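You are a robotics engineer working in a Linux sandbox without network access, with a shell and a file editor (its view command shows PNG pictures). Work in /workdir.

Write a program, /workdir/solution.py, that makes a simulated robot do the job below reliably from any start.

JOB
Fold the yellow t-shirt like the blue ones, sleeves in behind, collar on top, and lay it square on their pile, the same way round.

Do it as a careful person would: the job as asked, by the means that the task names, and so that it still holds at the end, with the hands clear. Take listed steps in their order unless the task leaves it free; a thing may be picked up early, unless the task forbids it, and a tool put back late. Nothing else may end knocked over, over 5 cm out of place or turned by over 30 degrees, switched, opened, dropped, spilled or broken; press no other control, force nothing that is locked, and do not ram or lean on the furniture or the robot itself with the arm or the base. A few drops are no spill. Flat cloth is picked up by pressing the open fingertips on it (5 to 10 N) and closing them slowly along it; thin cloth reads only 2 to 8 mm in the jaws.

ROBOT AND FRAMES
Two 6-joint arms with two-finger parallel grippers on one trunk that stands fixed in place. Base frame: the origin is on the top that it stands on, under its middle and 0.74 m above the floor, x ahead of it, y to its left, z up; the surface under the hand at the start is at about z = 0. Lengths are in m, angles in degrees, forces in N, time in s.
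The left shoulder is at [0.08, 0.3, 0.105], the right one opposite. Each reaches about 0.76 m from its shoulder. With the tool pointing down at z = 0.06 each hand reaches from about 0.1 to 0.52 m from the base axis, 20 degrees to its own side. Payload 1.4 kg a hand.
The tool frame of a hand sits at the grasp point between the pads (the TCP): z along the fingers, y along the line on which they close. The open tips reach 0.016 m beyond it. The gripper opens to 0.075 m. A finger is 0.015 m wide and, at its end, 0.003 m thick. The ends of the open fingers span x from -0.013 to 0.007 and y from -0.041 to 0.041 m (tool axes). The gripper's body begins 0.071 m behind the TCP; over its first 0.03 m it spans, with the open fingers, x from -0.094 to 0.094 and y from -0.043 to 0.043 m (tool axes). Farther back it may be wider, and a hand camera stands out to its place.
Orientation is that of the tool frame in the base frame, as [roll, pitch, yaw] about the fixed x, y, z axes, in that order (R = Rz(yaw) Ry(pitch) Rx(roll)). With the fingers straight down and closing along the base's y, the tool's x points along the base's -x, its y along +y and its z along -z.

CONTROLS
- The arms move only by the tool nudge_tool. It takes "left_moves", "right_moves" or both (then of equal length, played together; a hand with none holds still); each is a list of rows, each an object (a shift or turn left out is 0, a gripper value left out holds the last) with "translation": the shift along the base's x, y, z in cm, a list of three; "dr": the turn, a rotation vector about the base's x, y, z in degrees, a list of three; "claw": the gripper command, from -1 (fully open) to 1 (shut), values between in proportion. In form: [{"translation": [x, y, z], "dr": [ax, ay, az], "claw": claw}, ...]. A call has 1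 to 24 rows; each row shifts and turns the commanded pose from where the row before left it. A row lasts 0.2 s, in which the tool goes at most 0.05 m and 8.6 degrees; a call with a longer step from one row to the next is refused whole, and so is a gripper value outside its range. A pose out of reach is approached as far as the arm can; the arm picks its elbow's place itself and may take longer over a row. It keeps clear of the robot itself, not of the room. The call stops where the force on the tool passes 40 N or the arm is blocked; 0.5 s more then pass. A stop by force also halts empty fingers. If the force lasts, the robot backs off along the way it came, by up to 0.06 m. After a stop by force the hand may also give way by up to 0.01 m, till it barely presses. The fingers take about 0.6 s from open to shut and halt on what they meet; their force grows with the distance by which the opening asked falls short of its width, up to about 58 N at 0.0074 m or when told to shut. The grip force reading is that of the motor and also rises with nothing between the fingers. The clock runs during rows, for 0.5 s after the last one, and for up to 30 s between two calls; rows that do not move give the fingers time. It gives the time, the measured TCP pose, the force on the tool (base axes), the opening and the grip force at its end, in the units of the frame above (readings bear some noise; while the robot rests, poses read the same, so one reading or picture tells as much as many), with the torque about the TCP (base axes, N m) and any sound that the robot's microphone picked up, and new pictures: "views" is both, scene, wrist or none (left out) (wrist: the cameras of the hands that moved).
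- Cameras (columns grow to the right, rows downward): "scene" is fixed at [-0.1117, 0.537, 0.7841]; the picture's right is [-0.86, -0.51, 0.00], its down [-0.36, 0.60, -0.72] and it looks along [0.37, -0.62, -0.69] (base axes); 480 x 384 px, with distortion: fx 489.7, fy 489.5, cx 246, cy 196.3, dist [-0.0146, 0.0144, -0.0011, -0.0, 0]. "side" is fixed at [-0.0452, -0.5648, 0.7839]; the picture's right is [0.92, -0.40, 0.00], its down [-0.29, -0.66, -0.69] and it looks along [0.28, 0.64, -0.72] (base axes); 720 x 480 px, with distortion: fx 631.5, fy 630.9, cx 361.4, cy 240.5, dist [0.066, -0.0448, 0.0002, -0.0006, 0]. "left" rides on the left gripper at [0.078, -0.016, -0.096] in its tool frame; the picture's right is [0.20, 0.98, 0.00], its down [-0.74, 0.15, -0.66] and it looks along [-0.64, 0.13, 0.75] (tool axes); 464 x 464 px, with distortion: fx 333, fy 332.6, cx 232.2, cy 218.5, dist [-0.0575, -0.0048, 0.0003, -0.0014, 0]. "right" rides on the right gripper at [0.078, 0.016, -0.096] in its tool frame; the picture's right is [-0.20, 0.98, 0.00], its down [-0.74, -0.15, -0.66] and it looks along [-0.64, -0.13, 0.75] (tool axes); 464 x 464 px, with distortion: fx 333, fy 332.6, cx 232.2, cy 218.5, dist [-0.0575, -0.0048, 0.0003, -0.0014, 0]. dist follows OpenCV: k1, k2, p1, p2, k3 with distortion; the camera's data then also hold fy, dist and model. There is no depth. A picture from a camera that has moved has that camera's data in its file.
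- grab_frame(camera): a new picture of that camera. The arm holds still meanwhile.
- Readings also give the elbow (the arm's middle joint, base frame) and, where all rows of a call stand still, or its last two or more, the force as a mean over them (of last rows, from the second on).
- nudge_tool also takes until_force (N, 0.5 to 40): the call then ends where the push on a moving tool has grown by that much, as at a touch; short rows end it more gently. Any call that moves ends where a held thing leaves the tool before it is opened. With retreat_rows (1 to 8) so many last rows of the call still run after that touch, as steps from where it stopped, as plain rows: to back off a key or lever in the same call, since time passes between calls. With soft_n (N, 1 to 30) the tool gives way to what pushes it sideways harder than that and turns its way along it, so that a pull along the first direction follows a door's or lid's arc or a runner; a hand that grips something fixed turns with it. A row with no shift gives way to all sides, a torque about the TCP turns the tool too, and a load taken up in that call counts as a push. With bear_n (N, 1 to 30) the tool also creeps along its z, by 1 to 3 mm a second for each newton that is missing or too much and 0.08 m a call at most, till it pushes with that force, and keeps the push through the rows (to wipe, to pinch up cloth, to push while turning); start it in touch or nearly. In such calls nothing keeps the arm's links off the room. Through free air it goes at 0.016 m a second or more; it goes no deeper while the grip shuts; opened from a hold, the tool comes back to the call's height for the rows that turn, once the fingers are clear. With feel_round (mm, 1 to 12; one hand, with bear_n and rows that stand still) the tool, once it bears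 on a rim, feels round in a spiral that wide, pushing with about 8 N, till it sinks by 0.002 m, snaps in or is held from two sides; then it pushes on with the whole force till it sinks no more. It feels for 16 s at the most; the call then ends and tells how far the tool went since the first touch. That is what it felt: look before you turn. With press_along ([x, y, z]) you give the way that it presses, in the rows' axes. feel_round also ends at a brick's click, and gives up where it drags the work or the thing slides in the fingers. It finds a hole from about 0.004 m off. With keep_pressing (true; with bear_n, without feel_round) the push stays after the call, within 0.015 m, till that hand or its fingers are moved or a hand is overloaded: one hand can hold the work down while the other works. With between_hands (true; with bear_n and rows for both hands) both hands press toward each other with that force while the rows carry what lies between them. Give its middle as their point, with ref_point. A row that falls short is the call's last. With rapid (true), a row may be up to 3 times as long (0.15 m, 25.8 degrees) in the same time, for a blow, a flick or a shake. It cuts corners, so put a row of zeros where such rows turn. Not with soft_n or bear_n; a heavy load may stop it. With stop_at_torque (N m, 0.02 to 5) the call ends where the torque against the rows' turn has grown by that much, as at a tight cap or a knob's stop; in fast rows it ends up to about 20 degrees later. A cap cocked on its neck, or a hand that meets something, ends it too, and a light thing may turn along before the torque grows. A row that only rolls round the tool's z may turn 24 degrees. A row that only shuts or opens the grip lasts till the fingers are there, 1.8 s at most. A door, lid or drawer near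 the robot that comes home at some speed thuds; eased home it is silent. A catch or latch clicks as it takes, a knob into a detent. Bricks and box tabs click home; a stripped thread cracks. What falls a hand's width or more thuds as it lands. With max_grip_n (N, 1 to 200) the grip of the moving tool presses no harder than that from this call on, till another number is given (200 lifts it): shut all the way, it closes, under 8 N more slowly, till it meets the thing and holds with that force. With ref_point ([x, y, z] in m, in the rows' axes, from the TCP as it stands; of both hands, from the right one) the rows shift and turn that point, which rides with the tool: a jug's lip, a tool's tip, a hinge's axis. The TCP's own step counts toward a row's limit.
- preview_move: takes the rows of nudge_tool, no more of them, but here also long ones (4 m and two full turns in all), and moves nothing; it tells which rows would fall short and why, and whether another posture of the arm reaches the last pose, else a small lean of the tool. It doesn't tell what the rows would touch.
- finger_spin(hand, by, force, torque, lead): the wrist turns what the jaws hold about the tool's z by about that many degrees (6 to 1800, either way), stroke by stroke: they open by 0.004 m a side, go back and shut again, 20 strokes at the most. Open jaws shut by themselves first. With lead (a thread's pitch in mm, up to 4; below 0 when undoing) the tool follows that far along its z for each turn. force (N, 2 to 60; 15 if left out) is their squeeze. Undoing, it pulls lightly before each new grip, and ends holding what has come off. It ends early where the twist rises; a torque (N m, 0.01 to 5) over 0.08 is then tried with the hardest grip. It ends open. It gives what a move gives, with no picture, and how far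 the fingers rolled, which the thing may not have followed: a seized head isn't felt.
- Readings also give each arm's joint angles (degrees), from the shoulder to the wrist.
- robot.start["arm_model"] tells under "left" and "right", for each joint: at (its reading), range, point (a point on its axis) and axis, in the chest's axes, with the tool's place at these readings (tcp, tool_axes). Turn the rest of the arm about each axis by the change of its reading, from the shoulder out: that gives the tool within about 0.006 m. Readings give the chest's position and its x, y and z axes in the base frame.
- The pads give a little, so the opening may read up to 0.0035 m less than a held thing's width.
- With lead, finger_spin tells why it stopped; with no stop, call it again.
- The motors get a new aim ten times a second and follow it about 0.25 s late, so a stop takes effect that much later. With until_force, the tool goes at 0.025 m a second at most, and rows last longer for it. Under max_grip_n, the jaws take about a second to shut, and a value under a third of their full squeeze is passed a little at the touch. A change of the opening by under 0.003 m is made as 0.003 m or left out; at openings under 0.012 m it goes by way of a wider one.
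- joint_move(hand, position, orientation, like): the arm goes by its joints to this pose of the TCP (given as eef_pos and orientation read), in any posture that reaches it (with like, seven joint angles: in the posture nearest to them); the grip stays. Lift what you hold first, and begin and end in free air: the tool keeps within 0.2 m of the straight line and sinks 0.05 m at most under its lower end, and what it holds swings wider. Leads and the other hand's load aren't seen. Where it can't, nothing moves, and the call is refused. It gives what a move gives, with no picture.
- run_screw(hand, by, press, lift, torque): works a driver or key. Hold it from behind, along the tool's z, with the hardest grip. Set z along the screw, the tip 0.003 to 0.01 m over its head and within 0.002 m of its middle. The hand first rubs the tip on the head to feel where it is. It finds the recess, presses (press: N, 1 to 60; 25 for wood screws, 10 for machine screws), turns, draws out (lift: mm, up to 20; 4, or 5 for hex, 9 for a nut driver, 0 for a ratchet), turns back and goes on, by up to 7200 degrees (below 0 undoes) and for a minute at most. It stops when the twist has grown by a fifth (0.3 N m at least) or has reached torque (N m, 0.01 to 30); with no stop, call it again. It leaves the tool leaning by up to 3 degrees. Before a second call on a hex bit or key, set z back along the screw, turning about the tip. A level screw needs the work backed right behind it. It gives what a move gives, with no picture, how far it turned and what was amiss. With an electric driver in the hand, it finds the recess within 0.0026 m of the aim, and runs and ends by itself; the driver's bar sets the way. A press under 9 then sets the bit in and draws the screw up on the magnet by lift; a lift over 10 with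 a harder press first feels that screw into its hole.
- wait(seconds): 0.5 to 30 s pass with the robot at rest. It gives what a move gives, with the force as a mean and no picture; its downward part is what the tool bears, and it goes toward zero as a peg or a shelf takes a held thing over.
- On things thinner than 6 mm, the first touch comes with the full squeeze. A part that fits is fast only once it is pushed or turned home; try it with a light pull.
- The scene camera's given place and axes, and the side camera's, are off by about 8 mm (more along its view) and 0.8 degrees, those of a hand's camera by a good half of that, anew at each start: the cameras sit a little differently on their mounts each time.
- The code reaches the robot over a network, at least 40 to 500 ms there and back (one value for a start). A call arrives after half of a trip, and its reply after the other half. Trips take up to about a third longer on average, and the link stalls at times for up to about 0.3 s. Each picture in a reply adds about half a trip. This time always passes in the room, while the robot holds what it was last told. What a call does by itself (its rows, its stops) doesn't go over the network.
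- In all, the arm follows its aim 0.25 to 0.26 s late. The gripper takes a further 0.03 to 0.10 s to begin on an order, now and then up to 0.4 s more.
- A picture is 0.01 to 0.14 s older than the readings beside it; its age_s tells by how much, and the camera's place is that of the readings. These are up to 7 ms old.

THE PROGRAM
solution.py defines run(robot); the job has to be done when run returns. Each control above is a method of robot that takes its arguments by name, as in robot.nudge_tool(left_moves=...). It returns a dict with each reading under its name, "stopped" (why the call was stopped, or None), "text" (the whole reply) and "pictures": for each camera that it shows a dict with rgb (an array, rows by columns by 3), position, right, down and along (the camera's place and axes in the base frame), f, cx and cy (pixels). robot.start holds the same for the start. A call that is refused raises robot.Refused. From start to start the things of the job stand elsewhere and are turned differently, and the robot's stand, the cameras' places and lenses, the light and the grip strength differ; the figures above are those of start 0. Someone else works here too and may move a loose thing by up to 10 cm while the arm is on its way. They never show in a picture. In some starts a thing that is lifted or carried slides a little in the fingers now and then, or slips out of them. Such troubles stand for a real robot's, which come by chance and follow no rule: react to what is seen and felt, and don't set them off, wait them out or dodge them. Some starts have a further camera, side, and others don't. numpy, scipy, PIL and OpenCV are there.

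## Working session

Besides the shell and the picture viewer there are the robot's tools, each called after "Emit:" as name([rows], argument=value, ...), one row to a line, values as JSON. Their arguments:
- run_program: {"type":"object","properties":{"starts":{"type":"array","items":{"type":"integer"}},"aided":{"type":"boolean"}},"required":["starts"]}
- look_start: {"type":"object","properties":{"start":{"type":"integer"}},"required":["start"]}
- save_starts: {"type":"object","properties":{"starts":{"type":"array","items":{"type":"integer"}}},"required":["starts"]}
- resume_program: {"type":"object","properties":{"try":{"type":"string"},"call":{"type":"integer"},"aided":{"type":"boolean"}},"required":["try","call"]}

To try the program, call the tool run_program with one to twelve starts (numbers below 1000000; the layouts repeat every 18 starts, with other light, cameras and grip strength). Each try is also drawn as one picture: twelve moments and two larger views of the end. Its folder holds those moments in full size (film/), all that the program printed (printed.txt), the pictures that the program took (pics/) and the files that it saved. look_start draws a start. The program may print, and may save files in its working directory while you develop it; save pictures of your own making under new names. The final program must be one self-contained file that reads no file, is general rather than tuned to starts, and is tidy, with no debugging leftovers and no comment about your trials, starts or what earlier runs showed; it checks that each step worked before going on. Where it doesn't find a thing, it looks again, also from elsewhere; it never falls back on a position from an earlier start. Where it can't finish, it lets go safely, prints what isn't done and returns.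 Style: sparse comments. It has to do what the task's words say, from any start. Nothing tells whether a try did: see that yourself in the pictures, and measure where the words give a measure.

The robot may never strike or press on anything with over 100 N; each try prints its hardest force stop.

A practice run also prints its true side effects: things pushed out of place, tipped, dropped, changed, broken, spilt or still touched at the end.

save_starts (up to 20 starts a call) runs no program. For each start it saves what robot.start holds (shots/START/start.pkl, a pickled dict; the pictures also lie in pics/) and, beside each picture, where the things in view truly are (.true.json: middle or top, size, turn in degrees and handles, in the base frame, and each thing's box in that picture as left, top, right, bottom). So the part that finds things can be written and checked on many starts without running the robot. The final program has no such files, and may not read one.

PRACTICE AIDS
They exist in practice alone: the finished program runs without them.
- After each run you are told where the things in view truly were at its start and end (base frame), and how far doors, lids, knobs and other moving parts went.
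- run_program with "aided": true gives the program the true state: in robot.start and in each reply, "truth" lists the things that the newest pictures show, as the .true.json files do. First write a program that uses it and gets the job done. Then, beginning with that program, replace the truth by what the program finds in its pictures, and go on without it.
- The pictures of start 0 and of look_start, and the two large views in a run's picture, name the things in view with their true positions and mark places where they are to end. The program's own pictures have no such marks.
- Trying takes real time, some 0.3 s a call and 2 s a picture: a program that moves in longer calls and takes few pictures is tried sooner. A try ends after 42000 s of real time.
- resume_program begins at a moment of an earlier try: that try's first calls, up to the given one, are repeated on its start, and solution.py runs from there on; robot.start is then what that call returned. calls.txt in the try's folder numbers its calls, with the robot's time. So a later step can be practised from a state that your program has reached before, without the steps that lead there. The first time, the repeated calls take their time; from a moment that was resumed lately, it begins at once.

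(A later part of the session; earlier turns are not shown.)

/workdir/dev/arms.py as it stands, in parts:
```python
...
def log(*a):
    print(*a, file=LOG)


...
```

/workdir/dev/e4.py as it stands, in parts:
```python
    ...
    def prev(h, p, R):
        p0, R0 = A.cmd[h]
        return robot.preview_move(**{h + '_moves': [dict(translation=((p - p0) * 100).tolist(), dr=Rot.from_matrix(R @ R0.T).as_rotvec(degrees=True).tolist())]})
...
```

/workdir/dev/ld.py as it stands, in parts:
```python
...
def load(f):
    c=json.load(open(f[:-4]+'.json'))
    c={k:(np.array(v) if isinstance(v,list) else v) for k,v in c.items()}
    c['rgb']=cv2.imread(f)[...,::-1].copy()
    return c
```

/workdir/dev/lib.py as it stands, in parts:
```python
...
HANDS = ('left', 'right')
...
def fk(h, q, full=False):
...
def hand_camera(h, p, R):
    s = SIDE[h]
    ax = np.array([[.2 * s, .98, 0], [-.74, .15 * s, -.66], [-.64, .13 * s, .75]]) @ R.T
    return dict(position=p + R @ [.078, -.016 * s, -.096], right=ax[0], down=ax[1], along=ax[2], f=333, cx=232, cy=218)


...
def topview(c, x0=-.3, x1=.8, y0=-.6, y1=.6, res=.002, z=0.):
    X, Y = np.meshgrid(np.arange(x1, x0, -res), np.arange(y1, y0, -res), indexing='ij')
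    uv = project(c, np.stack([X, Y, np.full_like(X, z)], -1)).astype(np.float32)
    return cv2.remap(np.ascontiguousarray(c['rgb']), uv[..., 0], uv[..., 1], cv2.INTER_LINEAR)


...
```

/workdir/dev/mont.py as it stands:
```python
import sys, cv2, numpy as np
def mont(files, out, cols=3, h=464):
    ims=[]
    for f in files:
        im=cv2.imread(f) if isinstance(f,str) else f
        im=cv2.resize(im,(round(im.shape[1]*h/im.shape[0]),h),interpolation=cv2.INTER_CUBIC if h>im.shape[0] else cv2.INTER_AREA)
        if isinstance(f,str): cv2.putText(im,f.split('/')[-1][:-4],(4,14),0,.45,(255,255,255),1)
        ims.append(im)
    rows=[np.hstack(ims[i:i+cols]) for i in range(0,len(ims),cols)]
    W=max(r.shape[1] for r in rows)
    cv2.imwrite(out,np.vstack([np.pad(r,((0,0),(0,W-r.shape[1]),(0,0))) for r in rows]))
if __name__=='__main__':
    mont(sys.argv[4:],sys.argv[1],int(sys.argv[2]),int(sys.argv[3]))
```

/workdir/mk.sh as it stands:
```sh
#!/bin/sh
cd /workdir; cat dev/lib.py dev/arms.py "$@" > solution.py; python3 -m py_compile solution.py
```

```bash
cd /workdir; cat dev/arms.py; cat dev/e3.py; cat dev/e4.py; cat dev/fake.py; cat dev/ld.py
```

```text
LOG = open('log.txt', 'w', buffering=1)


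def log(*a):
    print(*a, file=LOG)


class Arms:
    def __init__(s, robot):
        s.r = robot
        s.last = robot.start
        s.cmd = {h: s.pose(h) for h in HANDS}

    def pose(s, h):
        return np.array(s.last[h + '_eef_pos']), Rot.from_euler('xyz', s.last[h + '_orientation'], degrees=True).as_matrix()

    def joints(s, h):
        return np.delete(s.last[h + '_joint angles'], 2)

    def play(s, paths, claw={}, views='none', **kw):
        n = len(next(iter(paths.values())))
        for i in range(0, n, 24):
            a = {}
            for h, path in paths.items():
                rows = []
                for p, R in path[i:i + 24]:
                    p0, R0 = s.cmd[h]
                    row = dict(translation=((p - p0) * 100).tolist(), dr=Rot.from_matrix(R @ R0.T).as_rotvec(degrees=True).tolist())
                    if h in claw:
                        row['claw'] = claw[h]
                    rows.append(row)
                    s.cmd[h] = (p, R)
                a[h + '_moves'] = rows
            t = time.time()
            s.last = s.r.nudge_tool(**a, views=views if i + 24 >= n else 'none', **kw)
            s.report(paths, time.time() - t)
            if s.last['stopped'] or 'out of reach' in s.last['text']:
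                log('!!', s.last['stopped'], [l for l in s.last['text'].split('\n') if 'reach' in l])
                for h in paths:
                    s.cmd[h] = s.pose(h)
                return False
        return True

    def report(s, hands, dt=0):
        for h in hands:
            p, R = s.pose(h)
            log('%.0fs t=%.1f' % (dt, s.last['clock']), h[0], s.cmd[h][0].round(3), 'err', ((p - s.cmd[h][0]) * 1000).round(), Rot.from_matrix(R @ s.cmd[h][1].T).as_rotvec(degrees=True).round(), 'F', s.last[h + '_wrist_force'], 'op', s.last[h + '_opening'], s.last[h + '_grip_force'])

    def go(s, step=.045, turn=8, joint=False, **kw):
        goal = {h: kw.pop(h) for h in HANDS if h in kw}
        n = 1
        while True:
            paths, worst = {}, 0
            for h, (p, R) in goal.items():
                p0, R0 = s.cmd[h]
                p = np.asarray(p, float)
                R = R0 if R is None else R
                ts = np.arange(1, n + 1) / n
                if joint:
                    q0, q1 = ik(h, p0, R0), ik(h, p, R)
                    paths[h] = [fk(h, q0 + (q1 - q0) * t) for t in ts]
                else:
                    w = Rot.from_matrix(R @ R0.T).as_rotvec()
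                    paths[h] = [(p0 + (p - p0) * t, Rot.from_rotvec(w * t).as_matrix() @ R0) for t in ts]
                for (a, A), (b, B) in zip([(p0, R0)] + paths[h], paths[h]):
                    worst = max(worst, np.linalg.norm(a - b) / step, np.degrees(Rot.from_matrix(B @ A.T).magnitude()) / turn)
            if worst <= 1:
                for h in paths:
                    m = min(margin(h, *x) for x in paths[h])
                    if m < 1: log('!! margin', h, m)
                return s.play(paths, **kw)
            n = max(n + 1, int(n * worst))

    def grip(s, rows=1, views='none', **claw):
        return s.play({h: [s.cmd[h]] * rows for h in claw}, claw=claw, views=views)


def shirt(A):
    for t in A.last.get('truth', []):
        if 'yellow' in t['name']:
            log('   TRUTH', {k: v for k, v in t.items() if k in ('centre', 'own_corners', 'neck', 'lies_open', 'top_z')})
            return t


def V(*a):
    return np.array(a, float)


def park(A, views=('scene', 'side')):
    A.go(joint=True, **{h: fk(h, [-35, -40, 125, 45, 90, 0]) for h in HANDS}, views='scene')
    if 'side' in A.r.start['pictures']:
        A.r.grab_frame(camera='side')
    return shirt(A)


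def pinch(A, pts, slow=4, opening=.05, z=.006):
    c = 1 - 2 * opening / .075
    low = {h: level(h, V(p[0], p[1], z + (p[2] if p[2] > .03 else 0)), cl, slack=90) for h, (p, cl) in pts.items()}
    up = {}
    for h, (p, R) in low.items():
        q = p + V(0, 0, .09)
        up[h] = q, next(T for T in (tool(0, t, bearing(h, q)) @ tool(0).T @ R for t in range(0, 60, 2)) if margin(h, q, T) > 5)
    A.go(joint=True, claw={h: c for h in pts}, **up)
    A.go(step=.03, **low)
    rows = {h + '_moves': [dict(claw=float(x)) for x in np.linspace(c, 1, slow + 1)[1:]] for h in pts}
    A.last = A.r.nudge_tool(**rows, views='wrist'); A.report(pts)
    A.go(**up)


def sweep(A, paths, **kw):
    out = {h: [] for h in paths}
    cur = dict(A.cmd)
    for i in range(len(next(iter(paths.values())))):
        goal = {h: (V(*paths[h][i]), upright(h, V(*paths[h][i]), room=8)) for h in paths}
        q = {h: (ik(h, *cur[h]), ik(h, *goal[h])) for h in paths}
        for n in range(1, 60):
            seg = {h: [fk(h, a + (b - a) * t) for t in np.arange(n + 1) / n] for h, (a, b) in q.items()}
            if all(np.linalg.norm(p - p0) < .048 and np.degrees(Rot.from_matrix(R @ R0.T).magnitude()) < 8.4 for v in seg.values() for (p0, R0), (p, R) in zip(v, v[1:])):
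                break
        for h in paths:
            out[h] += seg[h][1:]
            cur[h] = goal[h]
    A.play(out, **kw)


def line(a, b, step=.044):
    a, b = V(*a), V(*b)
    n = max(1, int(np.ceil(np.linalg.norm(a - b) / step)))
    return [a + (b - a) * t for t in np.arange(1, n + 1) / n]


def release(A, hands):
    A.grip(**{h: -.2 for h in hands})
    A.go(**{h: (A.cmd[h][0] + V(0, 0, .08), None) for h in hands})


def spread(A, d, drop, xe=.17, yc=0):
    top = min(drop + .06, .5)
    xs = min(xe + drop + .05, .52)
    mid0 = (A.cmd['left'][0] + A.cmd['right'][0]) / 2
    half0 = (A.cmd['left'][0] - A.cmd['right'][0]) / 2
    mids = line(mid0, (.3, yc, top))
    halves = [half0 + (V(0, d / 2, 0) - half0) * (i + 1) / len(mids) for i in range(len(mids))]
    sweep(A, {h: [m + SIDE[h] * k for m, k in zip(mids, halves)] for h in HANDS}, views='both'); shirt(A)
    mids = line((.3, yc, top), (xs, yc, top)) + line((xs, yc, top), (xs, yc, drop)) + line((xs, yc, drop), (xe + .05, yc, .05)) + line((xe + .05, yc, .05), (xe, yc, .03))
    sweep(A, {h: [m + V(0, SIDE[h] * d / 2, 0) for m in mids] for h in HANDS})
    release(A, HANDS)


def inward(t, p, d=.02):
    v = unit(np.r_[(V(*t['centre']) - p)[:2], 0])
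    return V(*p) + d * v, np.degrees(np.arctan2(v[1], v[0])) + 90


def run(robot):
    t00 = time.time()
    start = int(os.getcwd().split('start')[-1])
    A = Arms(robot)
    T = {t['name']: t for t in robot.start['truth']}
    y = np.array(T['yellow t-shirt']['centre']); n = np.array(T['yellow t-shirt']['neck']) - y
    a = np.arctan2(n[1], n[0]); H = Rot.from_euler('z', a).as_matrix()
    g = H @ [.085, .045, 0] + [y[0], y[1], 0]
    pinch(A, {'right': (g, np.degrees(a) + 90)})
    sweep(A, {'right': line(A.cmd['right'][0], (.22, .05, .3)) + line((.22, .05, .3), (.22, .2, .5)) + line((.22, .2, .5), (.22, .2, .42)) + line((.22, .2, .42), (.25, -.2, .05)) + line((.25, -.2, .05), (.25, -.23, .03))})
    release(A, ['right'])
    t = park(A)
    plan = {0: [(2, 0, .45, .32), (2, 3, .42, .40), (0, 1, .25, .40)], 1: [(2, 3, .42, .40), (0, 1, .25, .40)], 2: [(0, 1, .25, .40), (2, 3, .42, .40)]}[start % 3]
    for i, j, d, drop in plan:
        P = sorted([V(*t['own_corners'][i]), V(*t['own_corners'][j])], key=lambda p: -p[1])
        pinch(A, {h: inward(t, p) for h, p in zip(HANDS, P)}, slow=1 if start % 2 else 5)
        spread(A, d - .02, drop)
        t = park(A)
    print('real', time.time() - t00, time.ctime(t00))


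def run(robot):
    start = int(os.getcwd().split('start')[-1])
    A = Arms(robot)
    rec = []
    def shot(cams):
        for c in cams:
            if c in robot.start['pictures']:
                r = robot.grab_frame(camera=c)
                rec.append((c, r['pictures'][c], {h: (A.pose(h), A.joints(h)) for h in HANDS}))
    Q = [14, -24, 78, 82, 52, 112]
    for q in (Q, [60, -30, 109, 82, 130, -112], Q):
        A.go(joint=True, **{h: fk(h, q) for h in HANDS})
        shot(['left', 'right'] + (['scene', 'side'] if not rec else []))
    T = {t['name']: t for t in robot.start['truth']}
    for p, cl in (([.3, .16, .12], 90), ([.22, .14, .10], 20), ([.42, .14, .13], None)):
        A.go(joint=True, **{h: level(h, [p[0], p[1] * SIDE[h], p[2]], None if cl is None else cl * SIDE[h]) for h in HANDS})
        shot(['left', 'right'])
    pickle.dump(rec, open('rec.pkl', 'wb'))
    rng = np.random.default_rng(start)
    out = []
    def rand(h):
        while True:
            p = np.array([rng.uniform(.0, .45), rng.uniform(-.2, .35) * SIDE[h], rng.choice([.12, .12, .2, .35])])
            R = tool(rng.uniform(-180, 180), rng.uniform(0, 70), bearing(h, p) + rng.normal(0, 50))
            if margin(h, p, R) > 5:
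                return p, R
    def prev(h, p, R):
        p0, R0 = A.cmd[h]
        return robot.preview_move(**{h + '_moves': [dict(translation=((p - p0) * 100).tolist(), dr=Rot.from_matrix(R @ R0.T).as_rotvec(degrees=True).tolist())]})
    A.go(joint=True, left=level('left', [.3, .25, .15]), right=level('right', [[.3, -.03, .14], [.4, -.3, .15], [.2, -.1, .14]][start % 3], [None, 90, 0, 45][start % 4]))
    t0 = time.time()
    while time.time() - t0 < 100:
        p, R = rand('left')
        r = prev('left', p, R)
        out.append((A.cmd['left'], A.cmd['right'], (p, R), r['text']))
    pickle.dump(out, open('prev.pkl', 'wb'))
    print(len(out))
"""Kinematic stand-in for the robot, to catch crashes and unreachable rows before a slow try."""
import sys, pickle, json, numpy as np
from scipy.spatial.transform import Rotation as Rot
sys.path.insert(0,'/workdir/dev')
import lib
class Fake:
    class Refused(Exception): pass
    def __init__(s,start,truth=None):
        s.start=pickle.load(open(f'/workdir/shots/{start}/start.pkl','rb'))
        T={}
        for c in ('side','scene'):
            for t in json.load(open(f'/workdir/shots/{start}/pics/000_{c}.true.json'))['things']: T[(t['name'],tuple(t['centre']))]=t
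        s.start['truth']=list(T.values()); s.st=dict(s.start); s.n=0
        s.pose={h:(np.array(s.st[h+'_eef_pos']),Rot.from_euler('xyz',s.st[h+'_orientation'],degrees=True).as_matrix()) for h in lib.HANDS}
    def nudge_tool(s,views='none',rapid=False,**kw):
        s.n+=1; k=3 if rapid else 1
        for h in lib.HANDS:
            rows=kw.get(h+'_moves')
            if not rows: continue
            assert len(rows)<=24
            p,R=s.pose[h]
            for i,r in enumerate(rows):
                d=np.array(r.get('translation',[0,0,0]))/100; w=np.array(r.get('dr',[0,0,0]))
                assert np.linalg.norm(d)<=.05*k and np.linalg.norm(w)<=8.6*k,(d,w)
                p=p+d; R=Rot.from_rotvec(w,degrees=True).as_matrix()@R
                if lib.margin(h,p,R)<0: print('FAKE: unreachable',s.n,h,i,p.round(3),lib.ik(h,p,R))
                if 'claw' in r: s.st[h+'_opening']=max(.003,(1-r['claw'])*.0375)
            s.pose[h]=p,R; n=len(rows)
            s.st[h+'_eef_pos']=p.tolist(); s.st[h+'_orientation']=Rot.from_matrix(R).as_euler('xyz',degrees=True).tolist()
        s.st['clock']+=.2*n+.9
        return dict(s.st)
    def grab_frame(s,camera): return dict(s.st)
if __name__=='__main__':
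    import os, importlib.util
    for st in sys.argv[1:]:
        os.makedirs(f'/tmp/f_start{st}',exist_ok=True); os.chdir(f'/tmp/f_start{st}')
        sp=importlib.util.spec_from_file_location('sol','/workdir/solution.py'); m=importlib.util.module_from_spec(sp); sp.loader.exec_module(m)
        f=Fake(int(st)); m.run(f); print('START',st,'clock',f.st['clock'])
import sys, json, glob, os
sys.path.insert(0,'/workdir/dev')
import cv2, numpy as np
from mont import mont
def load(f):
    c=json.load(open(f[:-4]+'.json'))
    c={k:(np.array(v) if isinstance(v,list) else v) for k,v in c.items()}
    c['rgb']=cv2.imread(f)[...,::-1].copy()
    return c
```

View /workdir/start0/pics/000_side.png

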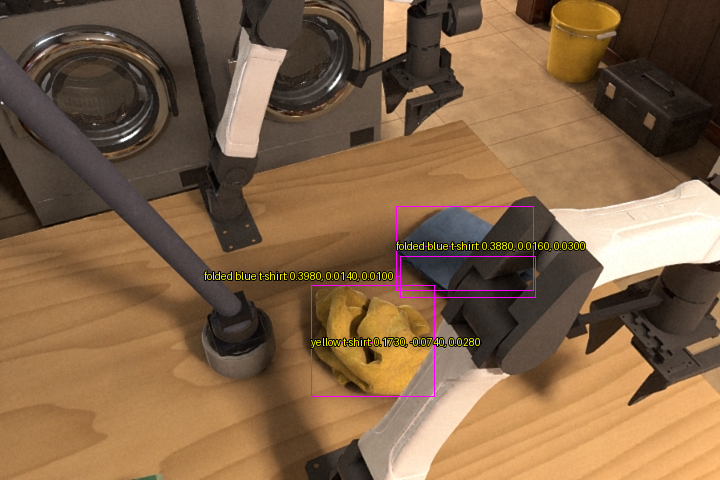

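```bash
cd /workdir; cat dev/mont.py; ls runs/006_start12 runs/006_start12/pics | head -80; nproc; free -m; cat start0/pics/000_left.json
```

```text
import sys, cv2, numpy as np
def mont(files, out, cols=3, h=464):
    ims=[]
    for f in files:
        im=cv2.imread(f) if isinstance(f,str) else f
        im=cv2.resize(im,(round(im.shape[1]*h/im.shape[0]),h),interpolation=cv2.INTER_CUBIC if h>im.shape[0] else cv2.INTER_AREA)
        if isinstance(f,str): cv2.putText(im,f.split('/')[-1][:-4],(4,14),0,.45,(255,255,255),1)
        ims.append(im)
    rows=[np.hstack(ims[i:i+cols]) for i in range(0,len(ims),cols)]
    W=max(r.shape[1] for r in rows)
    cv2.imwrite(out,np.vstack([np.pad(r,((0,0),(0,W-r.shape[1]),(0,0))) for r in rows]))
if __name__=='__main__':
    mont(sys.argv[4:],sys.argv[1],int(sys.argv[2]),int(sys.argv[3]))
runs/006_start12:
calls.txt
film
film.png
pics
printed.txt
solution.py

runs/006_start12/pics:
000_left.json
000_left.png
000_right.json
000_right.png
000_scene.json
000_scene.png
000_side.json
000_side.png
003_right.json
003_right.png
012_scene.json
012_scene.png
013_side.json
013_side.png
017_left.json
017_left.png
017_right.json
017_right.png
020_left.json
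020_left.png
020_right.json
020_right.png
020_scene.json
020_scene.png
025_scene.json
025_scene.png
026_side.json
026_side.png
030_left.json
030_left.png
030_right.json
030_right.png
033_left.json
033_left.png
033_right.json
033_right.png
033_scene.json
033_scene.png
038_scene.json
038_scene.png
039_side.json
039_side.png
042_left.json
042_left.png
042_right.json
042_right.png
045_left.json
045_left.png
045_right.json
045_right.png
045_scene.json
045_scene.png
050_scene.json
050_scene.png
051_side.json
051_side.png
2
               total        used        free      shared  buff/cache   available
Mem:            3984         294        3688          13         221        3690
Swap:              0           0           0
{"position": [0.3177, 0.2792, 0.2161], "right": [-0.2041, 0.9789, -0.0054], "down": [0.7587, 0.1616, 0.631], "along": [0.6187, 0.1246, -0.7758], "f": 333.0, "cx": 232.2, "cy": 218.5, "fy": 332.6, "dist": [-0.0575, -0.0048, 0.0003, -0.0014, 0], "model": "radial", "age_s": 0.047}
```

```bash
cd /workdir; python3 - <<'E'
s=open('dev/e4.py').read()
s=s.replace("Q = [14, -24, 78, 82, 52, 112]","Q = [9, -27, 83, 82, 50, 108]").replace("(Q, [60, -30, 109, 82, 130, -112], Q)","(Q, [-12, -13, 81, 82, 38, 112], [0,-35,95,80,75,20], Q)")
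s=s.replace("< 100:","< 60:")
open('dev/e4.py','w').write(s)
E
./mk.sh dev/e4.py; python3 - <<'E'
import sys; sys.path.insert(0,'/workdir/dev')
from lib import *
for q in ([9,-27,83,82,50,108],[-12,-13,81,82,38,112],[0,-35,95,80,75,20]):
    p,R=fk('left',q); c=hand_camera('left',p,R); print(p.round(3),c['position'].round(3),c['along'].round(2),c['down'].round(2))
E
```

```text
[0.232 0.132 0.406] [0.185 0.148 0.52 ] [ 0.38 -0.11 -0.91] [-0.18  0.97 -0.19]
[0.339 0.2   0.393] [0.314 0.23  0.511] [ 0.18 -0.22 -0.95] [-0.5   0.82 -0.29]
[0.227 0.242 0.292] [0.109 0.227 0.328] [ 0.95  0.14 -0.26] [0.15 0.55 0.82]
```

Emit:
run_program(starts=[0,1,2,3,6,9,10,13,14,16], aided=true)

```text
start 0: the program ran to its end; ended at 47 s after 132 calls; force stops 0; side effects: none; picture: runs/007_start0/film.png
truly, at the start (base frame, m): yellow t-shirt middle [0.173, -0.074, 0.028], its own corners (two of the hem, then the upper outer ends) [[0.151, -0.011, 0.002], [0.215, -0.03, 0.002], [0.258, -0.069, 0.001], [0.149, -0.095, 0.001]], the middle of its top edge [0.242, -0.097, 0.02], 23% lying open; folded blue t-shirt middle [0.388, 0.016, 0.03], turned -156.0 degrees; folded blue t-shirt middle [0.398, 0.014, 0.01], turned -159.0 degrees
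truly, at the end (base frame, m): yellow t-shirt middle [0.173, -0.074, 0.028], its own corners (two of the hem, then the upper outer ends) [[0.151, -0.011, 0.002], [0.215, -0.03, 0.002], [0.258, -0.069, 0.001], [0.149, -0.095, 0.001]], the middle of its top edge [0.242, -0.097, 0.02], 23% lying open; folded blue t-shirt middle [0.388, 0.016, 0.03], turned -156.0 degrees; folded blue t-shirt middle [0.398, 0.014, 0.01], turned -159.0 degrees
108

start 1: the program ran to its end; ended at 61 s after 94 calls; force stops 0; side effects: none; picture: runs/007_start1/film.png
truly, at the start (base frame, m): yellow t-shirt middle [0.259, -0.016, 0.028], its own corners (two of the hem, then the upper outer ends) [[0.233, 0.046, 0.002], [0.298, 0.03, 0.002], [0.343, -0.005, 0.001], [0.236, -0.038, 0.001]], the middle of its top edge [0.329, -0.035, 0.02], 23% lying open; folded blue t-shirt middle [0.554, -0.04, 0.03], turned -180.0 degrees; folded blue t-shirt middle [0.559, -0.046, 0.01], turned 177.0 degrees
truly, at the end (base frame, m): yellow t-shirt middle [0.259, -0.016, 0.028], its own corners (two of the hem, then the upper outer ends) [[0.233, 0.046, 0.002], [0.298, 0.03, 0.002], [0.343, -0.005, 0.001], [0.236, -0.038, 0.001]], the middle of its top edge [0.329, -0.035, 0.02], 23% lying open; folded blue t-shirt middle [0.554, -0.04, 0.03], turned -180.0 degrees; folded blue t-shirt middle [0.559, -0.046, 0.01], turned 177.0 degrees
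70

start 2: the program ran to its end; ended at 49 s after 135 calls; force stops 0; side effects: none; picture: runs/007_start2/film.png
truly, at the start (base frame, m): yellow t-shirt middle [0.267, -0.117, 0.028], its own corners (two of the hem, then the upper outer ends) [[0.219, -0.07, 0.002], [0.285, -0.06, 0.002], [0.341, -0.076, 0.001], [0.253, -0.146, 0.001]], the middle of its top edge [0.339, -0.109, 0.02], 23% lying open; folded blue t-shirt middle [0.451, 0.012, 0.03], turned 173.0 degrees
truly, at the end (base frame, m): yellow t-shirt middle [0.267, -0.117, 0.028], its own corners (two of the hem, then the upper outer ends) [[0.219, -0.07, 0.002], [0.285, -0.06, 0.002], [0.341, -0.076, 0.001], [0.253, -0.146, 0.001]], the middle of its top edge [0.339, -0.109, 0.02], 23% lying open; folded blue t-shirt middle [0.451, 0.012, 0.03], turned 173.0 degrees; folded blue t-shirt middle [0.456, 0.007, 0.01], turned 171.0 degrees; green napkin middle [-0.126, -0.241, 0.019], its own corners [[-0.122, -0.254, 0.001], [-0.24, -0.281, 0.026], [-0.17, -0.306, 0.032], [-0.042, -0.142, 0.001]], 24% lying open
111

start 3: the program ran to its end; ended at 50 s after 119 calls; force stops 0; side effects: none; picture: runs/007_start3/film.png
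truly, at the start (base frame, m): yellow t-shirt middle [0.187, -0.018, 0.028], its own corners (two of the hem, then the upper outer ends) [[0.179, 0.048, 0.002], [0.237, 0.015, 0.002], [0.27, -0.032, 0.001], [0.158, -0.033, 0.001]], the middle of its top edge [0.249, -0.056, 0.02], 23% lying open; folded blue t-shirt middle [0.472, -0.034, 0.01], turned 125.0 degrees; folded blue t-shirt middle [0.473, -0.028, 0.03], turned 128.0 degrees
truly, at the end (base frame, m): yellow t-shirt middle [0.187, -0.018, 0.028], its own corners (two of the hem, then the upper outer ends) [[0.179, 0.048, 0.002], [0.237, 0.015, 0.002], [0.27, -0.032, 0.001], [0.158, -0.033, 0.001]], the middle of its top edge [0.249, -0.056, 0.02], 23% lying open; folded blue t-shirt middle [0.473, -0.028, 0.03], turned 128.0 degrees; folded blue t-shirt middle [0.472, -0.034, 0.01], turned 125.0 degrees
95

start 6: the program ran to its end; ended at 58 s after 94 calls; force stops 0; side effects: none; picture: runs/007_start6/film.png
truly, at the start (base frame, m): yellow t-shirt middle [0.195, -0.039, 0.028], its own corners (two of the hem, then the upper outer ends) [[0.206, 0.027, 0.002], [0.252, -0.021, 0.002], [0.271, -0.076, 0.001], [0.163, -0.045, 0.001]], the middle of its top edge [0.243, -0.093, 0.02], 23% lying open; folded blue t-shirt middle [0.362, -0.235, 0.03], turned 133.0 degrees; folded blue t-shirt middle [0.361, -0.242, 0.01], turned 130.0 degrees
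truly, at the end (base frame, m): yellow t-shirt middle [0.195, -0.039, 0.028], its own corners (two of the hem, then the upper outer ends) [[0.206, 0.027, 0.002], [0.252, -0.021, 0.002], [0.271, -0.076, 0.001], [0.163, -0.045, 0.001]], the middle of its top edge [0.243, -0.093, 0.02], 23% lying open; folded blue t-shirt middle [0.362, -0.235, 0.03], turned 133.0 degrees; folded blue t-shirt middle [0.361, -0.242, 0.01], turned 130.0 degrees
70

start 9: the program ran to its end; ended at 40 s after 196 calls; force stops 0; side effects: none; picture: runs/007_start9/film.png
truly, at the start (base frame, m): yellow t-shirt middle [0.178, -0.029, 0.028], its own corners (two of the hem, then the upper outer ends) [[0.219, 0.024, 0.002], [0.237, -0.041, 0.002], [0.228, -0.097, 0.001], [0.147, -0.02, 0.001]], the middle of its top edge [0.195, -0.1, 0.02], 23% lying open; folded blue t-shirt middle [0.417, -0.171, 0.03], turned 111.0 degrees; folded blue t-shirt middle [0.416, -0.174, 0.01], turned 108.0 degrees
truly, at the end (base frame, m): yellow t-shirt middle [0.178, -0.029, 0.028], its own corners (two of the hem, then the upper outer ends) [[0.219, 0.024, 0.002], [0.237, -0.041, 0.002], [0.228, -0.097, 0.001], [0.147, -0.02, 0.001]], the middle of its top edge [0.195, -0.1, 0.02], 23% lying open; folded blue t-shirt middle [0.417, -0.171, 0.03], turned 111.0 degrees; folded blue t-shirt middle [0.416, -0.174, 0.01], turned 108.0 degrees
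172

start 10: the program crashed; ended at 24 s after 23 calls; force stops 0; side effects: none; picture: runs/007_start10/film.png
truly, at the start (base frame, m): yellow t-shirt middle [0.152, 0.023, 0.028], its own corners (two of the hem, then the upper outer ends) [[0.121, 0.083, 0.002], [0.187, 0.073, 0.002], [0.235, 0.041, 0.001], [0.131, -0.001, 0.001]], the middle of its top edge [0.224, 0.01, 0.02], 23% lying open; folded blue t-shirt middle [0.451, 0.195, 0.03], turned 157.0 degrees; folded blue t-shirt middle [0.453, 0.193, 0.01], turned 154.0 degrees
truly, at the end (base frame, m): yellow t-shirt middle [0.152, 0.023, 0.028], its own corners (two of the hem, then the upper outer ends) [[0.121, 0.083, 0.002], [0.187, 0.073, 0.002], [0.235, 0.041, 0.001], [0.131, -0.001, 0.001]], the middle of its top edge [0.224, 0.01, 0.02], 23% lying open; folded blue t-shirt middle [0.451, 0.195, 0.03], turned 157.0 degrees; folded blue t-shirt middle [0.453, 0.193, 0.01], turned 154.0 degrees
Traceback (most recent call last):
  File "solution.py", line 262, in run
    A.go(joint=True, left=level('left', [.3, .25, .15]), right=level('right', [[.3, -.03, .14], [.4, -.3, .15], [.2, -.1, .14]][start % 3], [None, 90, 0, 45][start % 4]))
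    ~~~~^^^^^^^^^^^^^^^^^^^^^^^^^^^^^^^^^^^^^^^^^^^^^^^^^^^^^^^^^^^^^^^^^^^^^^^^^^^^^^^^^^^^^^^^^^^^^^^^^^^^^^^^^^^^^^^^^^^^^^^^^^^^^^^^^^^^^^^^^^^^^^^^^^^^^^^^^^^^^^^^^^
  File "solution.py", line 202, in go
    for h, (p, R) in goal.items():
           ^^^^^^
TypeError: cannot unpack non-iterable NoneType object

start 13: the program ran to its end; ended at 56 s after 120 calls; force stops 0; side effects: none; picture: runs/007_start13/film.png
truly, at the start (base frame, m): yellow t-shirt middle [0.279, -0.036, 0.028], its own corners (two of the hem, then the upper outer ends) [[0.221, -0.069, 0.002], [0.229, -0.003, 0.002], [0.259, 0.046, 0.001], [0.304, -0.057, 0.001]], the middle of its top edge [0.29, 0.036, 0.02], 23% lying open; folded blue t-shirt middle [0.319, 0.223, 0.03], turned -88.0 degrees; folded blue t-shirt middle [0.325, 0.228, 0.01], turned -91.0 degrees; green napkin middle [0.441, -0.426, 0.019], its own corners [[0.454, -0.422, 0.001], [0.481, -0.54, 0.026], [0.506, -0.47, 0.032], [0.342, -0.342, 0.001]], 24% lying open; napkin holder middle [0.27, -0.7, 0.009], turned -90.0 degrees
truly, at the end (base frame, m): yellow t-shirt middle [0.279, -0.036, 0.028], its own corners (two of the hem, then the upper outer ends) [[0.221, -0.069, 0.002], [0.229, -0.003, 0.002], [0.259, 0.046, 0.001], [0.304, -0.057, 0.001]], the middle of its top edge [0.29, 0.036, 0.02], 23% lying open; folded blue t-shirt middle [0.319, 0.223, 0.03], turned -88.0 degrees; folded blue t-shirt middle [0.325, 0.228, 0.01], turned -91.0 degrees; green napkin middle [0.441, -0.426, 0.019], its own corners [[0.454, -0.422, 0.001], [0.481, -0.54, 0.026], [0.506, -0.47, 0.032], [0.342, -0.342, 0.001]], 24% lying open; napkin holder middle [0.27, -0.7, 0.009], turned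 -90.0 degrees
96

start 14: the program ran to its end; ended at 64 s after 82 calls; force stops 0; side effects: none; picture: runs/007_start14/film.png
truly, at the start (base frame, m): yellow t-shirt middle [0.322, 0.182, 0.028], its own corners (two of the hem, then the upper outer ends) [[0.276, 0.134, 0.002], [0.265, 0.2, 0.002], [0.28, 0.255, 0.001], [0.352, 0.169, 0.001]], the middle of its top edge [0.313, 0.254, 0.02], 23% lying open; green napkin middle [0.491, -0.176, 0.019], its own corners [[0.504, -0.172, 0.001], [0.531, -0.29, 0.026], [0.556, -0.22, 0.032], [0.392, -0.092, 0.001]], 24% lying open; napkin holder middle [0.32, -0.45, 0.009], turned -90.0 degrees; folded blue t-shirt middle [0.243, 0.407, 0.03], turned -80.0 degrees; folded blue t-shirt middle [0.248, 0.416, 0.01], turned -83.0 degrees; turned post middle [0.143, -0.381, 0.042], turned -90.0 degrees; turned post middle [0.143, -0.427, 0.042], turned -90.0 degrees; drilled post block middle [0.143, -0.45, 0.011], turned -90.0 degrees; turned post middle [0.143, -0.473, 0.042], turned -90.0 degrees; turned post middle [0.143, -0.519, 0.042], turned -90.0 degrees
truly, at the end (base frame, m): yellow t-shirt middle [0.322, 0.182, 0.028], its own corners (two of the hem, then the upper outer ends) [[0.276, 0.134, 0.002], [0.265, 0.2, 0.002], [0.28, 0.255, 0.001], [0.352, 0.169, 0.001]], the middle of its top edge [0.313, 0.254, 0.02], 23% lying open; folded blue t-shirt middle [0.243, 0.407, 0.03], turned -80.0 degrees; folded blue t-shirt middle [0.248, 0.416, 0.01], turned -83.0 degrees; turned post middle [0.143, -0.381, 0.042], turned -90.0 degrees; green napkin middle [0.491, -0.176, 0.019], its own corners [[0.504, -0.172, 0.001], [0.531, -0.29, 0.026], [0.556, -0.22, 0.032], [0.392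, -0.092, 0.001]], 24% lying open; turned post middle [0.143, -0.427, 0.042], turned -90.0 degrees; drilled post block middle [0.143, -0.45, 0.011], turned -90.0 degrees; turned post middle [0.143, -0.473, 0.042], turned -90.0 degrees; napkin holder middle [0.32, -0.45, 0.009], turned -90.0 degrees; turned post middle [0.143, -0.519, 0.042], turned -90.0 degrees
58

start 16: the program ran to its end; ended at 45 s after 186 calls; force stops 0; side effects: none; picture: runs/007_start16/film.png
truly, at the start (base frame, m): yellow t-shirt middle [0.208, 0.01, 0.028], its own corners (two of the hem, then the upper outer ends) [[0.187, 0.074, 0.002], [0.25, 0.053, 0.002], [0.293, 0.014, 0.001], [0.183, -0.01, 0.001]], the middle of its top edge [0.277, -0.014, 0.02], 23% lying open; folded blue t-shirt middle [0.482, 0.182, 0.03], turned -172.0 degrees; folded blue t-shirt middle [0.491, 0.177, 0.01], turned -175.0 degrees
truly, at the end (base frame, m): yellow t-shirt middle [0.208, 0.01, 0.028], its own corners (two of the hem, then the upper outer ends) [[0.187, 0.074, 0.002], [0.25, 0.053, 0.002], [0.293, 0.014, 0.001], [0.183, -0.01, 0.001]], the middle of its top edge [0.277, -0.014, 0.02], 23% lying open; folded blue t-shirt middle [0.482, 0.182, 0.03], turned -172.0 degrees; folded blue t-shirt middle [0.491, 0.177, 0.01], turned -175.0 degrees
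162
```

```bash
cd /workdir; cat runs/007_start0/log.txt | cut -c1-170; cd runs/007_start0/pics; python3 /workdir/dev/mont.py /workdir/v/a.png 4 350 $(ls *.png | tail -n +5 | head -12); python3 - <<'E'
import pickle,collections,re
o=pickle.load(open('/workdir/runs/007_start0/prev.pkl','rb'))
for x in o[:6]: print(x[3][:400])
E
```

```text
7s t=3.9 l [0.232 0.132 0.406] err [4. 2. 1.] [ 0. -1.  0.] F [1.0, 0.9, 1.1] op 0.075 0.0
7s t=3.9 r [ 0.232 -0.132  0.406] err [ 0. -2. -0.] [-0. -0. -0.] F [-0.3, -0.1, -3.5] op 0.075 0.1
3s t=6.5 l [0.339 0.2   0.393] err [ 1. -0. -1.] [ 1. -0. -0.] F [-1.8, -3.5, -4.9] op 0.075 0.0
3s t=6.5 r [ 0.339 -0.2    0.393] err [-3.  3. -2.] [-0.  0.  0.] F [-2.5, 2.9, -4.3] op 0.075 0.1
7s t=10.7 l [0.227 0.242 0.292] err [-1. -1.  1.] [-1.  0.  0.] F [0.8, 0.8, 2.2] op 0.075 0.0
7s t=10.7 r [ 0.227 -0.242  0.292] err [-1.  0.  2.] [ 1.  0. -0.] F [0.5, 1.2, 0.1] op 0.075 0.0
5s t=14.2 l [0.232 0.132 0.406] err [ 2.  2. -0.] [ 1. -1.  0.] F [0.7, 0.9, -0.7] op 0.075 0.1
5s t=14.2 r [ 0.232 -0.132  0.406] err [ 2. -2. -3.] [-1. -1.  0.] F [0.3, -1.5, -0.3] op 0.075 0.0
6s t=18.5 l [0.3  0.16 0.12] err [-0.  1.  5.] [-0.  0.  1.] F [1.2, -0.6, 0.5] op 0.075 0.1
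6s t=18.5 r [ 0.3  -0.16  0.12] err [-0. -0.  5.] [ 1. -0. -0.] F [-3.2, -2.1, -0.6] op 0.075 0.1
4s t=21.6 l [0.22 0.14 0.1 ] err [0. 1. 1.] [0. 1. 1.] F [1.7, -1.3, 1.6] op 0.075 0.1
4s t=21.6 r [ 0.22 -0.14  0.1 ] err [ 0. -0. -0.] [-0.  1. -1.] F [1.3, 2.2, 0.9] op 0.075 0.0
3s t=24.2 l [0.42 0.14 0.13] err [-1. -2.  3.] [-0. -1. -1.] F [0.4, 0.6, -0.5] op 0.075 0.1
3s t=24.2 r [ 0.42 -0.14  0.13] err [1. 1. 2.] [ 0. -1.  1.] F [-6.5, -3.3, -4.3] op 0.075 0.1
3s t=26.3 l [0.3  0.25 0.15] err [ 6. -4. -2.] [ 0. -1. -1.] F [3.7, -2.3, 2.0] op 0.075 0.0
3s t=26.3 r [ 0.3  -0.03  0.14] err [-0. -1. -4.] [-1.  1.  0.] F [4.9, 5.2, 3.3] op 0.075 0.1
every row is in reach
every row is in reach
every row is in reach
every row is in reach
every row is in reach
every row is in reach
```

View /workdir/v/a.png

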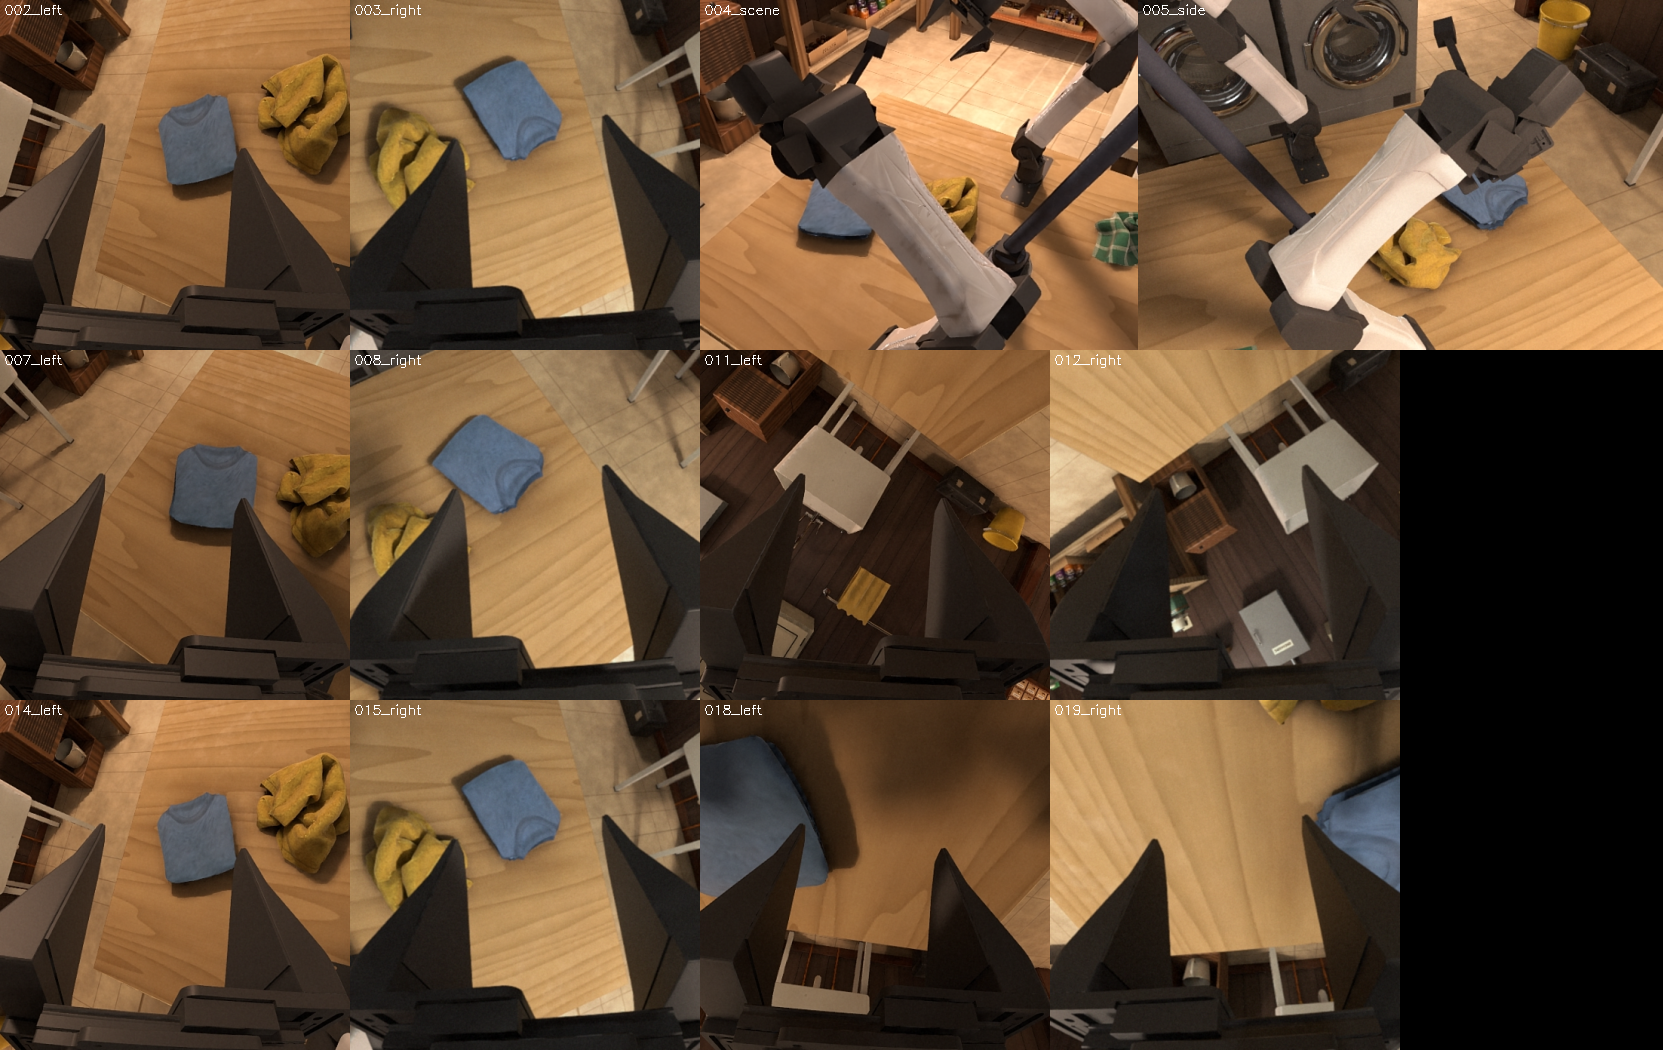

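```bash
cd /workdir; cat > dev/c1.py <<'E'
import sys,pickle,json; sys.path.insert(0,'/workdir/dev')
from lib import *
from mont import mont
def truth(s):
    T={}
    for c in ('side','scene','left','right'):
        try:
            for t in json.load(open(f'/workdir/shots/{s}/pics/000_{c}.true.json'))['things']: T[(t['name'],tuple(t['centre']))]=t
        except Exception: pass
    return list(T.values())
def pile(s):
    b=[t for t in truth(s) if 'blue' in t['name']]; t=max(b,key=lambda t:t['centre'][2]); return t
if __name__=='__main__':
  ims=[]
  for s in map(int,sys.argv[1:]):
    rec=pickle.load(open(f'runs/007_start{s}/rec.pkl','rb')); t=pile(s); print(t)
    a=np.radians(t['yaw_deg'] if 'yaw_deg' in t else t['turn']); 
    P=np.array([[.09,.1],[-.09,.1],[-.09,-.1],[.09,-.1]])@np.array([[np.cos(a),np.sin(a)],[-np.sin(a),np.cos(a)]])+t['centre'][:2]
    for i in (0,1,4,5):
        im=topview(rec[i][1],-.05,.75,-.5,.5,.002,.035)[...,::-1].copy()
        cv2.polylines(im,[np.c_[(.5-P[:,1])/.002,(.75-P[:,0])/.002].astype(np.int32)],True,(0,0,255),1)
        ims.append(im)
  mont(ims,'v/a.png',4,330)
E
python3 dev/c1.py 0 3 9 14
```

```text
{'name': 'folded blue t-shirt', 'centre': [0.388, 0.016, 0.03], 'size': [0.18, 0.199, 0.02], 'yaw': -156.0, 'tilt': 0, 'foot_top_z': [0.02, 0.041]}Traceback (most recent call last):
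  File "/workdir/dev/c1.py", line 17, in <module>
    a=np.radians(t['yaw_deg'] if 'yaw_deg' in t else t['turn']);
                                                     ~^^^^^^^^
KeyError: 'turn'
```

```bash
cd /workdir; sed -i "s/t\['yaw_deg'\] if 'yaw_deg' in t else t\['turn'\]/t['yaw']/; s/; print(t)//" dev/c1.py; python3 dev/c1.py 0 3 9 14
```

```text
(no output)
```

View /workdir/v/a.png

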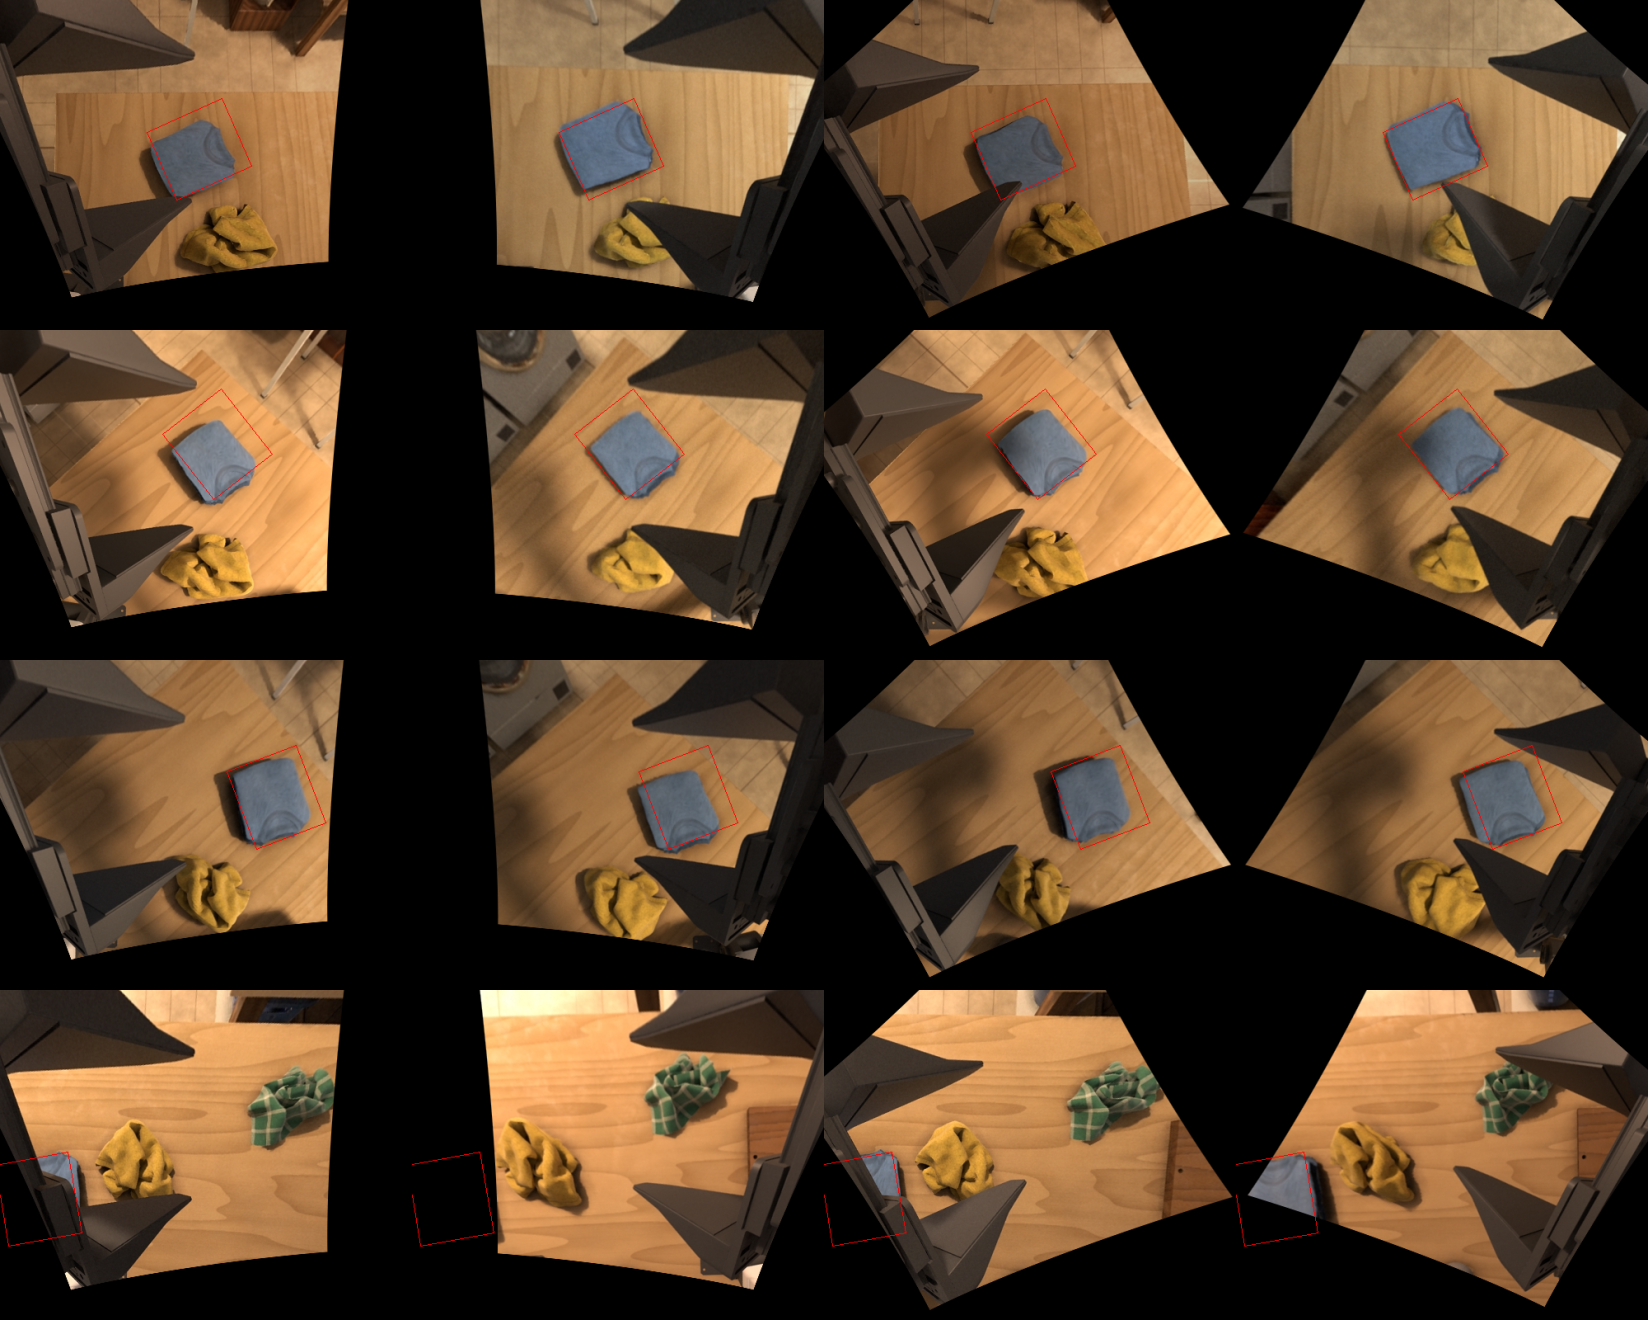

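```bash
cd /workdir; cat > dev/c2.py <<'E'
import sys,pickle,json; sys.path.insert(0,'/workdir/dev')
from lib import *
from mont import mont
from c1 import truth,pile
FREE=np.array([(0,0),(464,0),(464,335),(335,180),(305,185),(292,375),(115,385),(155,150),(128,143),(0,255)])
X0,X1,Y0,Y1,RES=-.1,.75,-.55,.55,.0015
def valid(name,c):
    m=np.full(c['rgb'].shape[:2],255,np.uint8)
    if name in HANDS:
        m[:]=0; P=FREE.copy()
        if name=='right': P[:,0]=464-P[:,0]
        cv2.fillPoly(m,[P],255)
    return m
def rect(name,c):
    im=topview(c,X0,X1,Y0,Y1,RES,0.)
    m=topview(dict(c,rgb=valid(name,c)),X0,X1,Y0,Y1,RES,0.)>250
    X, Y = np.meshgrid(np.arange(X1,X0,-RES), np.arange(Y1,Y0,-RES), indexing='ij')
    d=np.stack([X,Y,0*X],-1)-c['position']
    m&=(d@c['along']>.05)&(np.linalg.norm(d,axis=-1)<3*c['position'][2])
    f=im.astype(np.float32)+4
    r,g,b=f[...,0],f[...,1],f[...,2]
    wood=(r>g*1.05)&(g>b*1.1)&(b/g>.42)&(g>35)
    wood=cv2.morphologyEx(wood.astype(np.uint8),cv2.MORPH_CLOSE,np.ones((3,3),np.uint8))
    m=cv2.erode((m&(wood>0)).astype(np.uint8),np.ones((7,7),np.uint8))
    L=np.log(f[...,1]+f[...,2]); w=m.astype(np.float32)
    bl=lambda a,s: cv2.GaussianBlur(a*w,(0,0),s)/(cv2.GaussianBlur(w,(0,0),s)+1e-4)
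    hp=(bl(L,1.2)-bl(L,7))*w
    hp=hp/np.sqrt(bl(hp**2,25)+1e-5)*w
    return im,m,hp
if __name__=='__main__':
  s=int(sys.argv[1]); rec=pickle.load(open(f'runs/007_start{s}/rec.pkl','rb'))
  ims=[]
  for i in map(int,sys.argv[2:]):
    im,m,hp=rect(rec[i][0],rec[i][1]); ims.append(cv2.cvtColor(np.clip(128+50*hp,0,255).astype(np.uint8),cv2.COLOR_GRAY2BGR))
  mont(ims,'v/a.png',3,430)
E
python3 dev/c2.py 3 0 1 2 3 10 11
```

```text
(no output)
```

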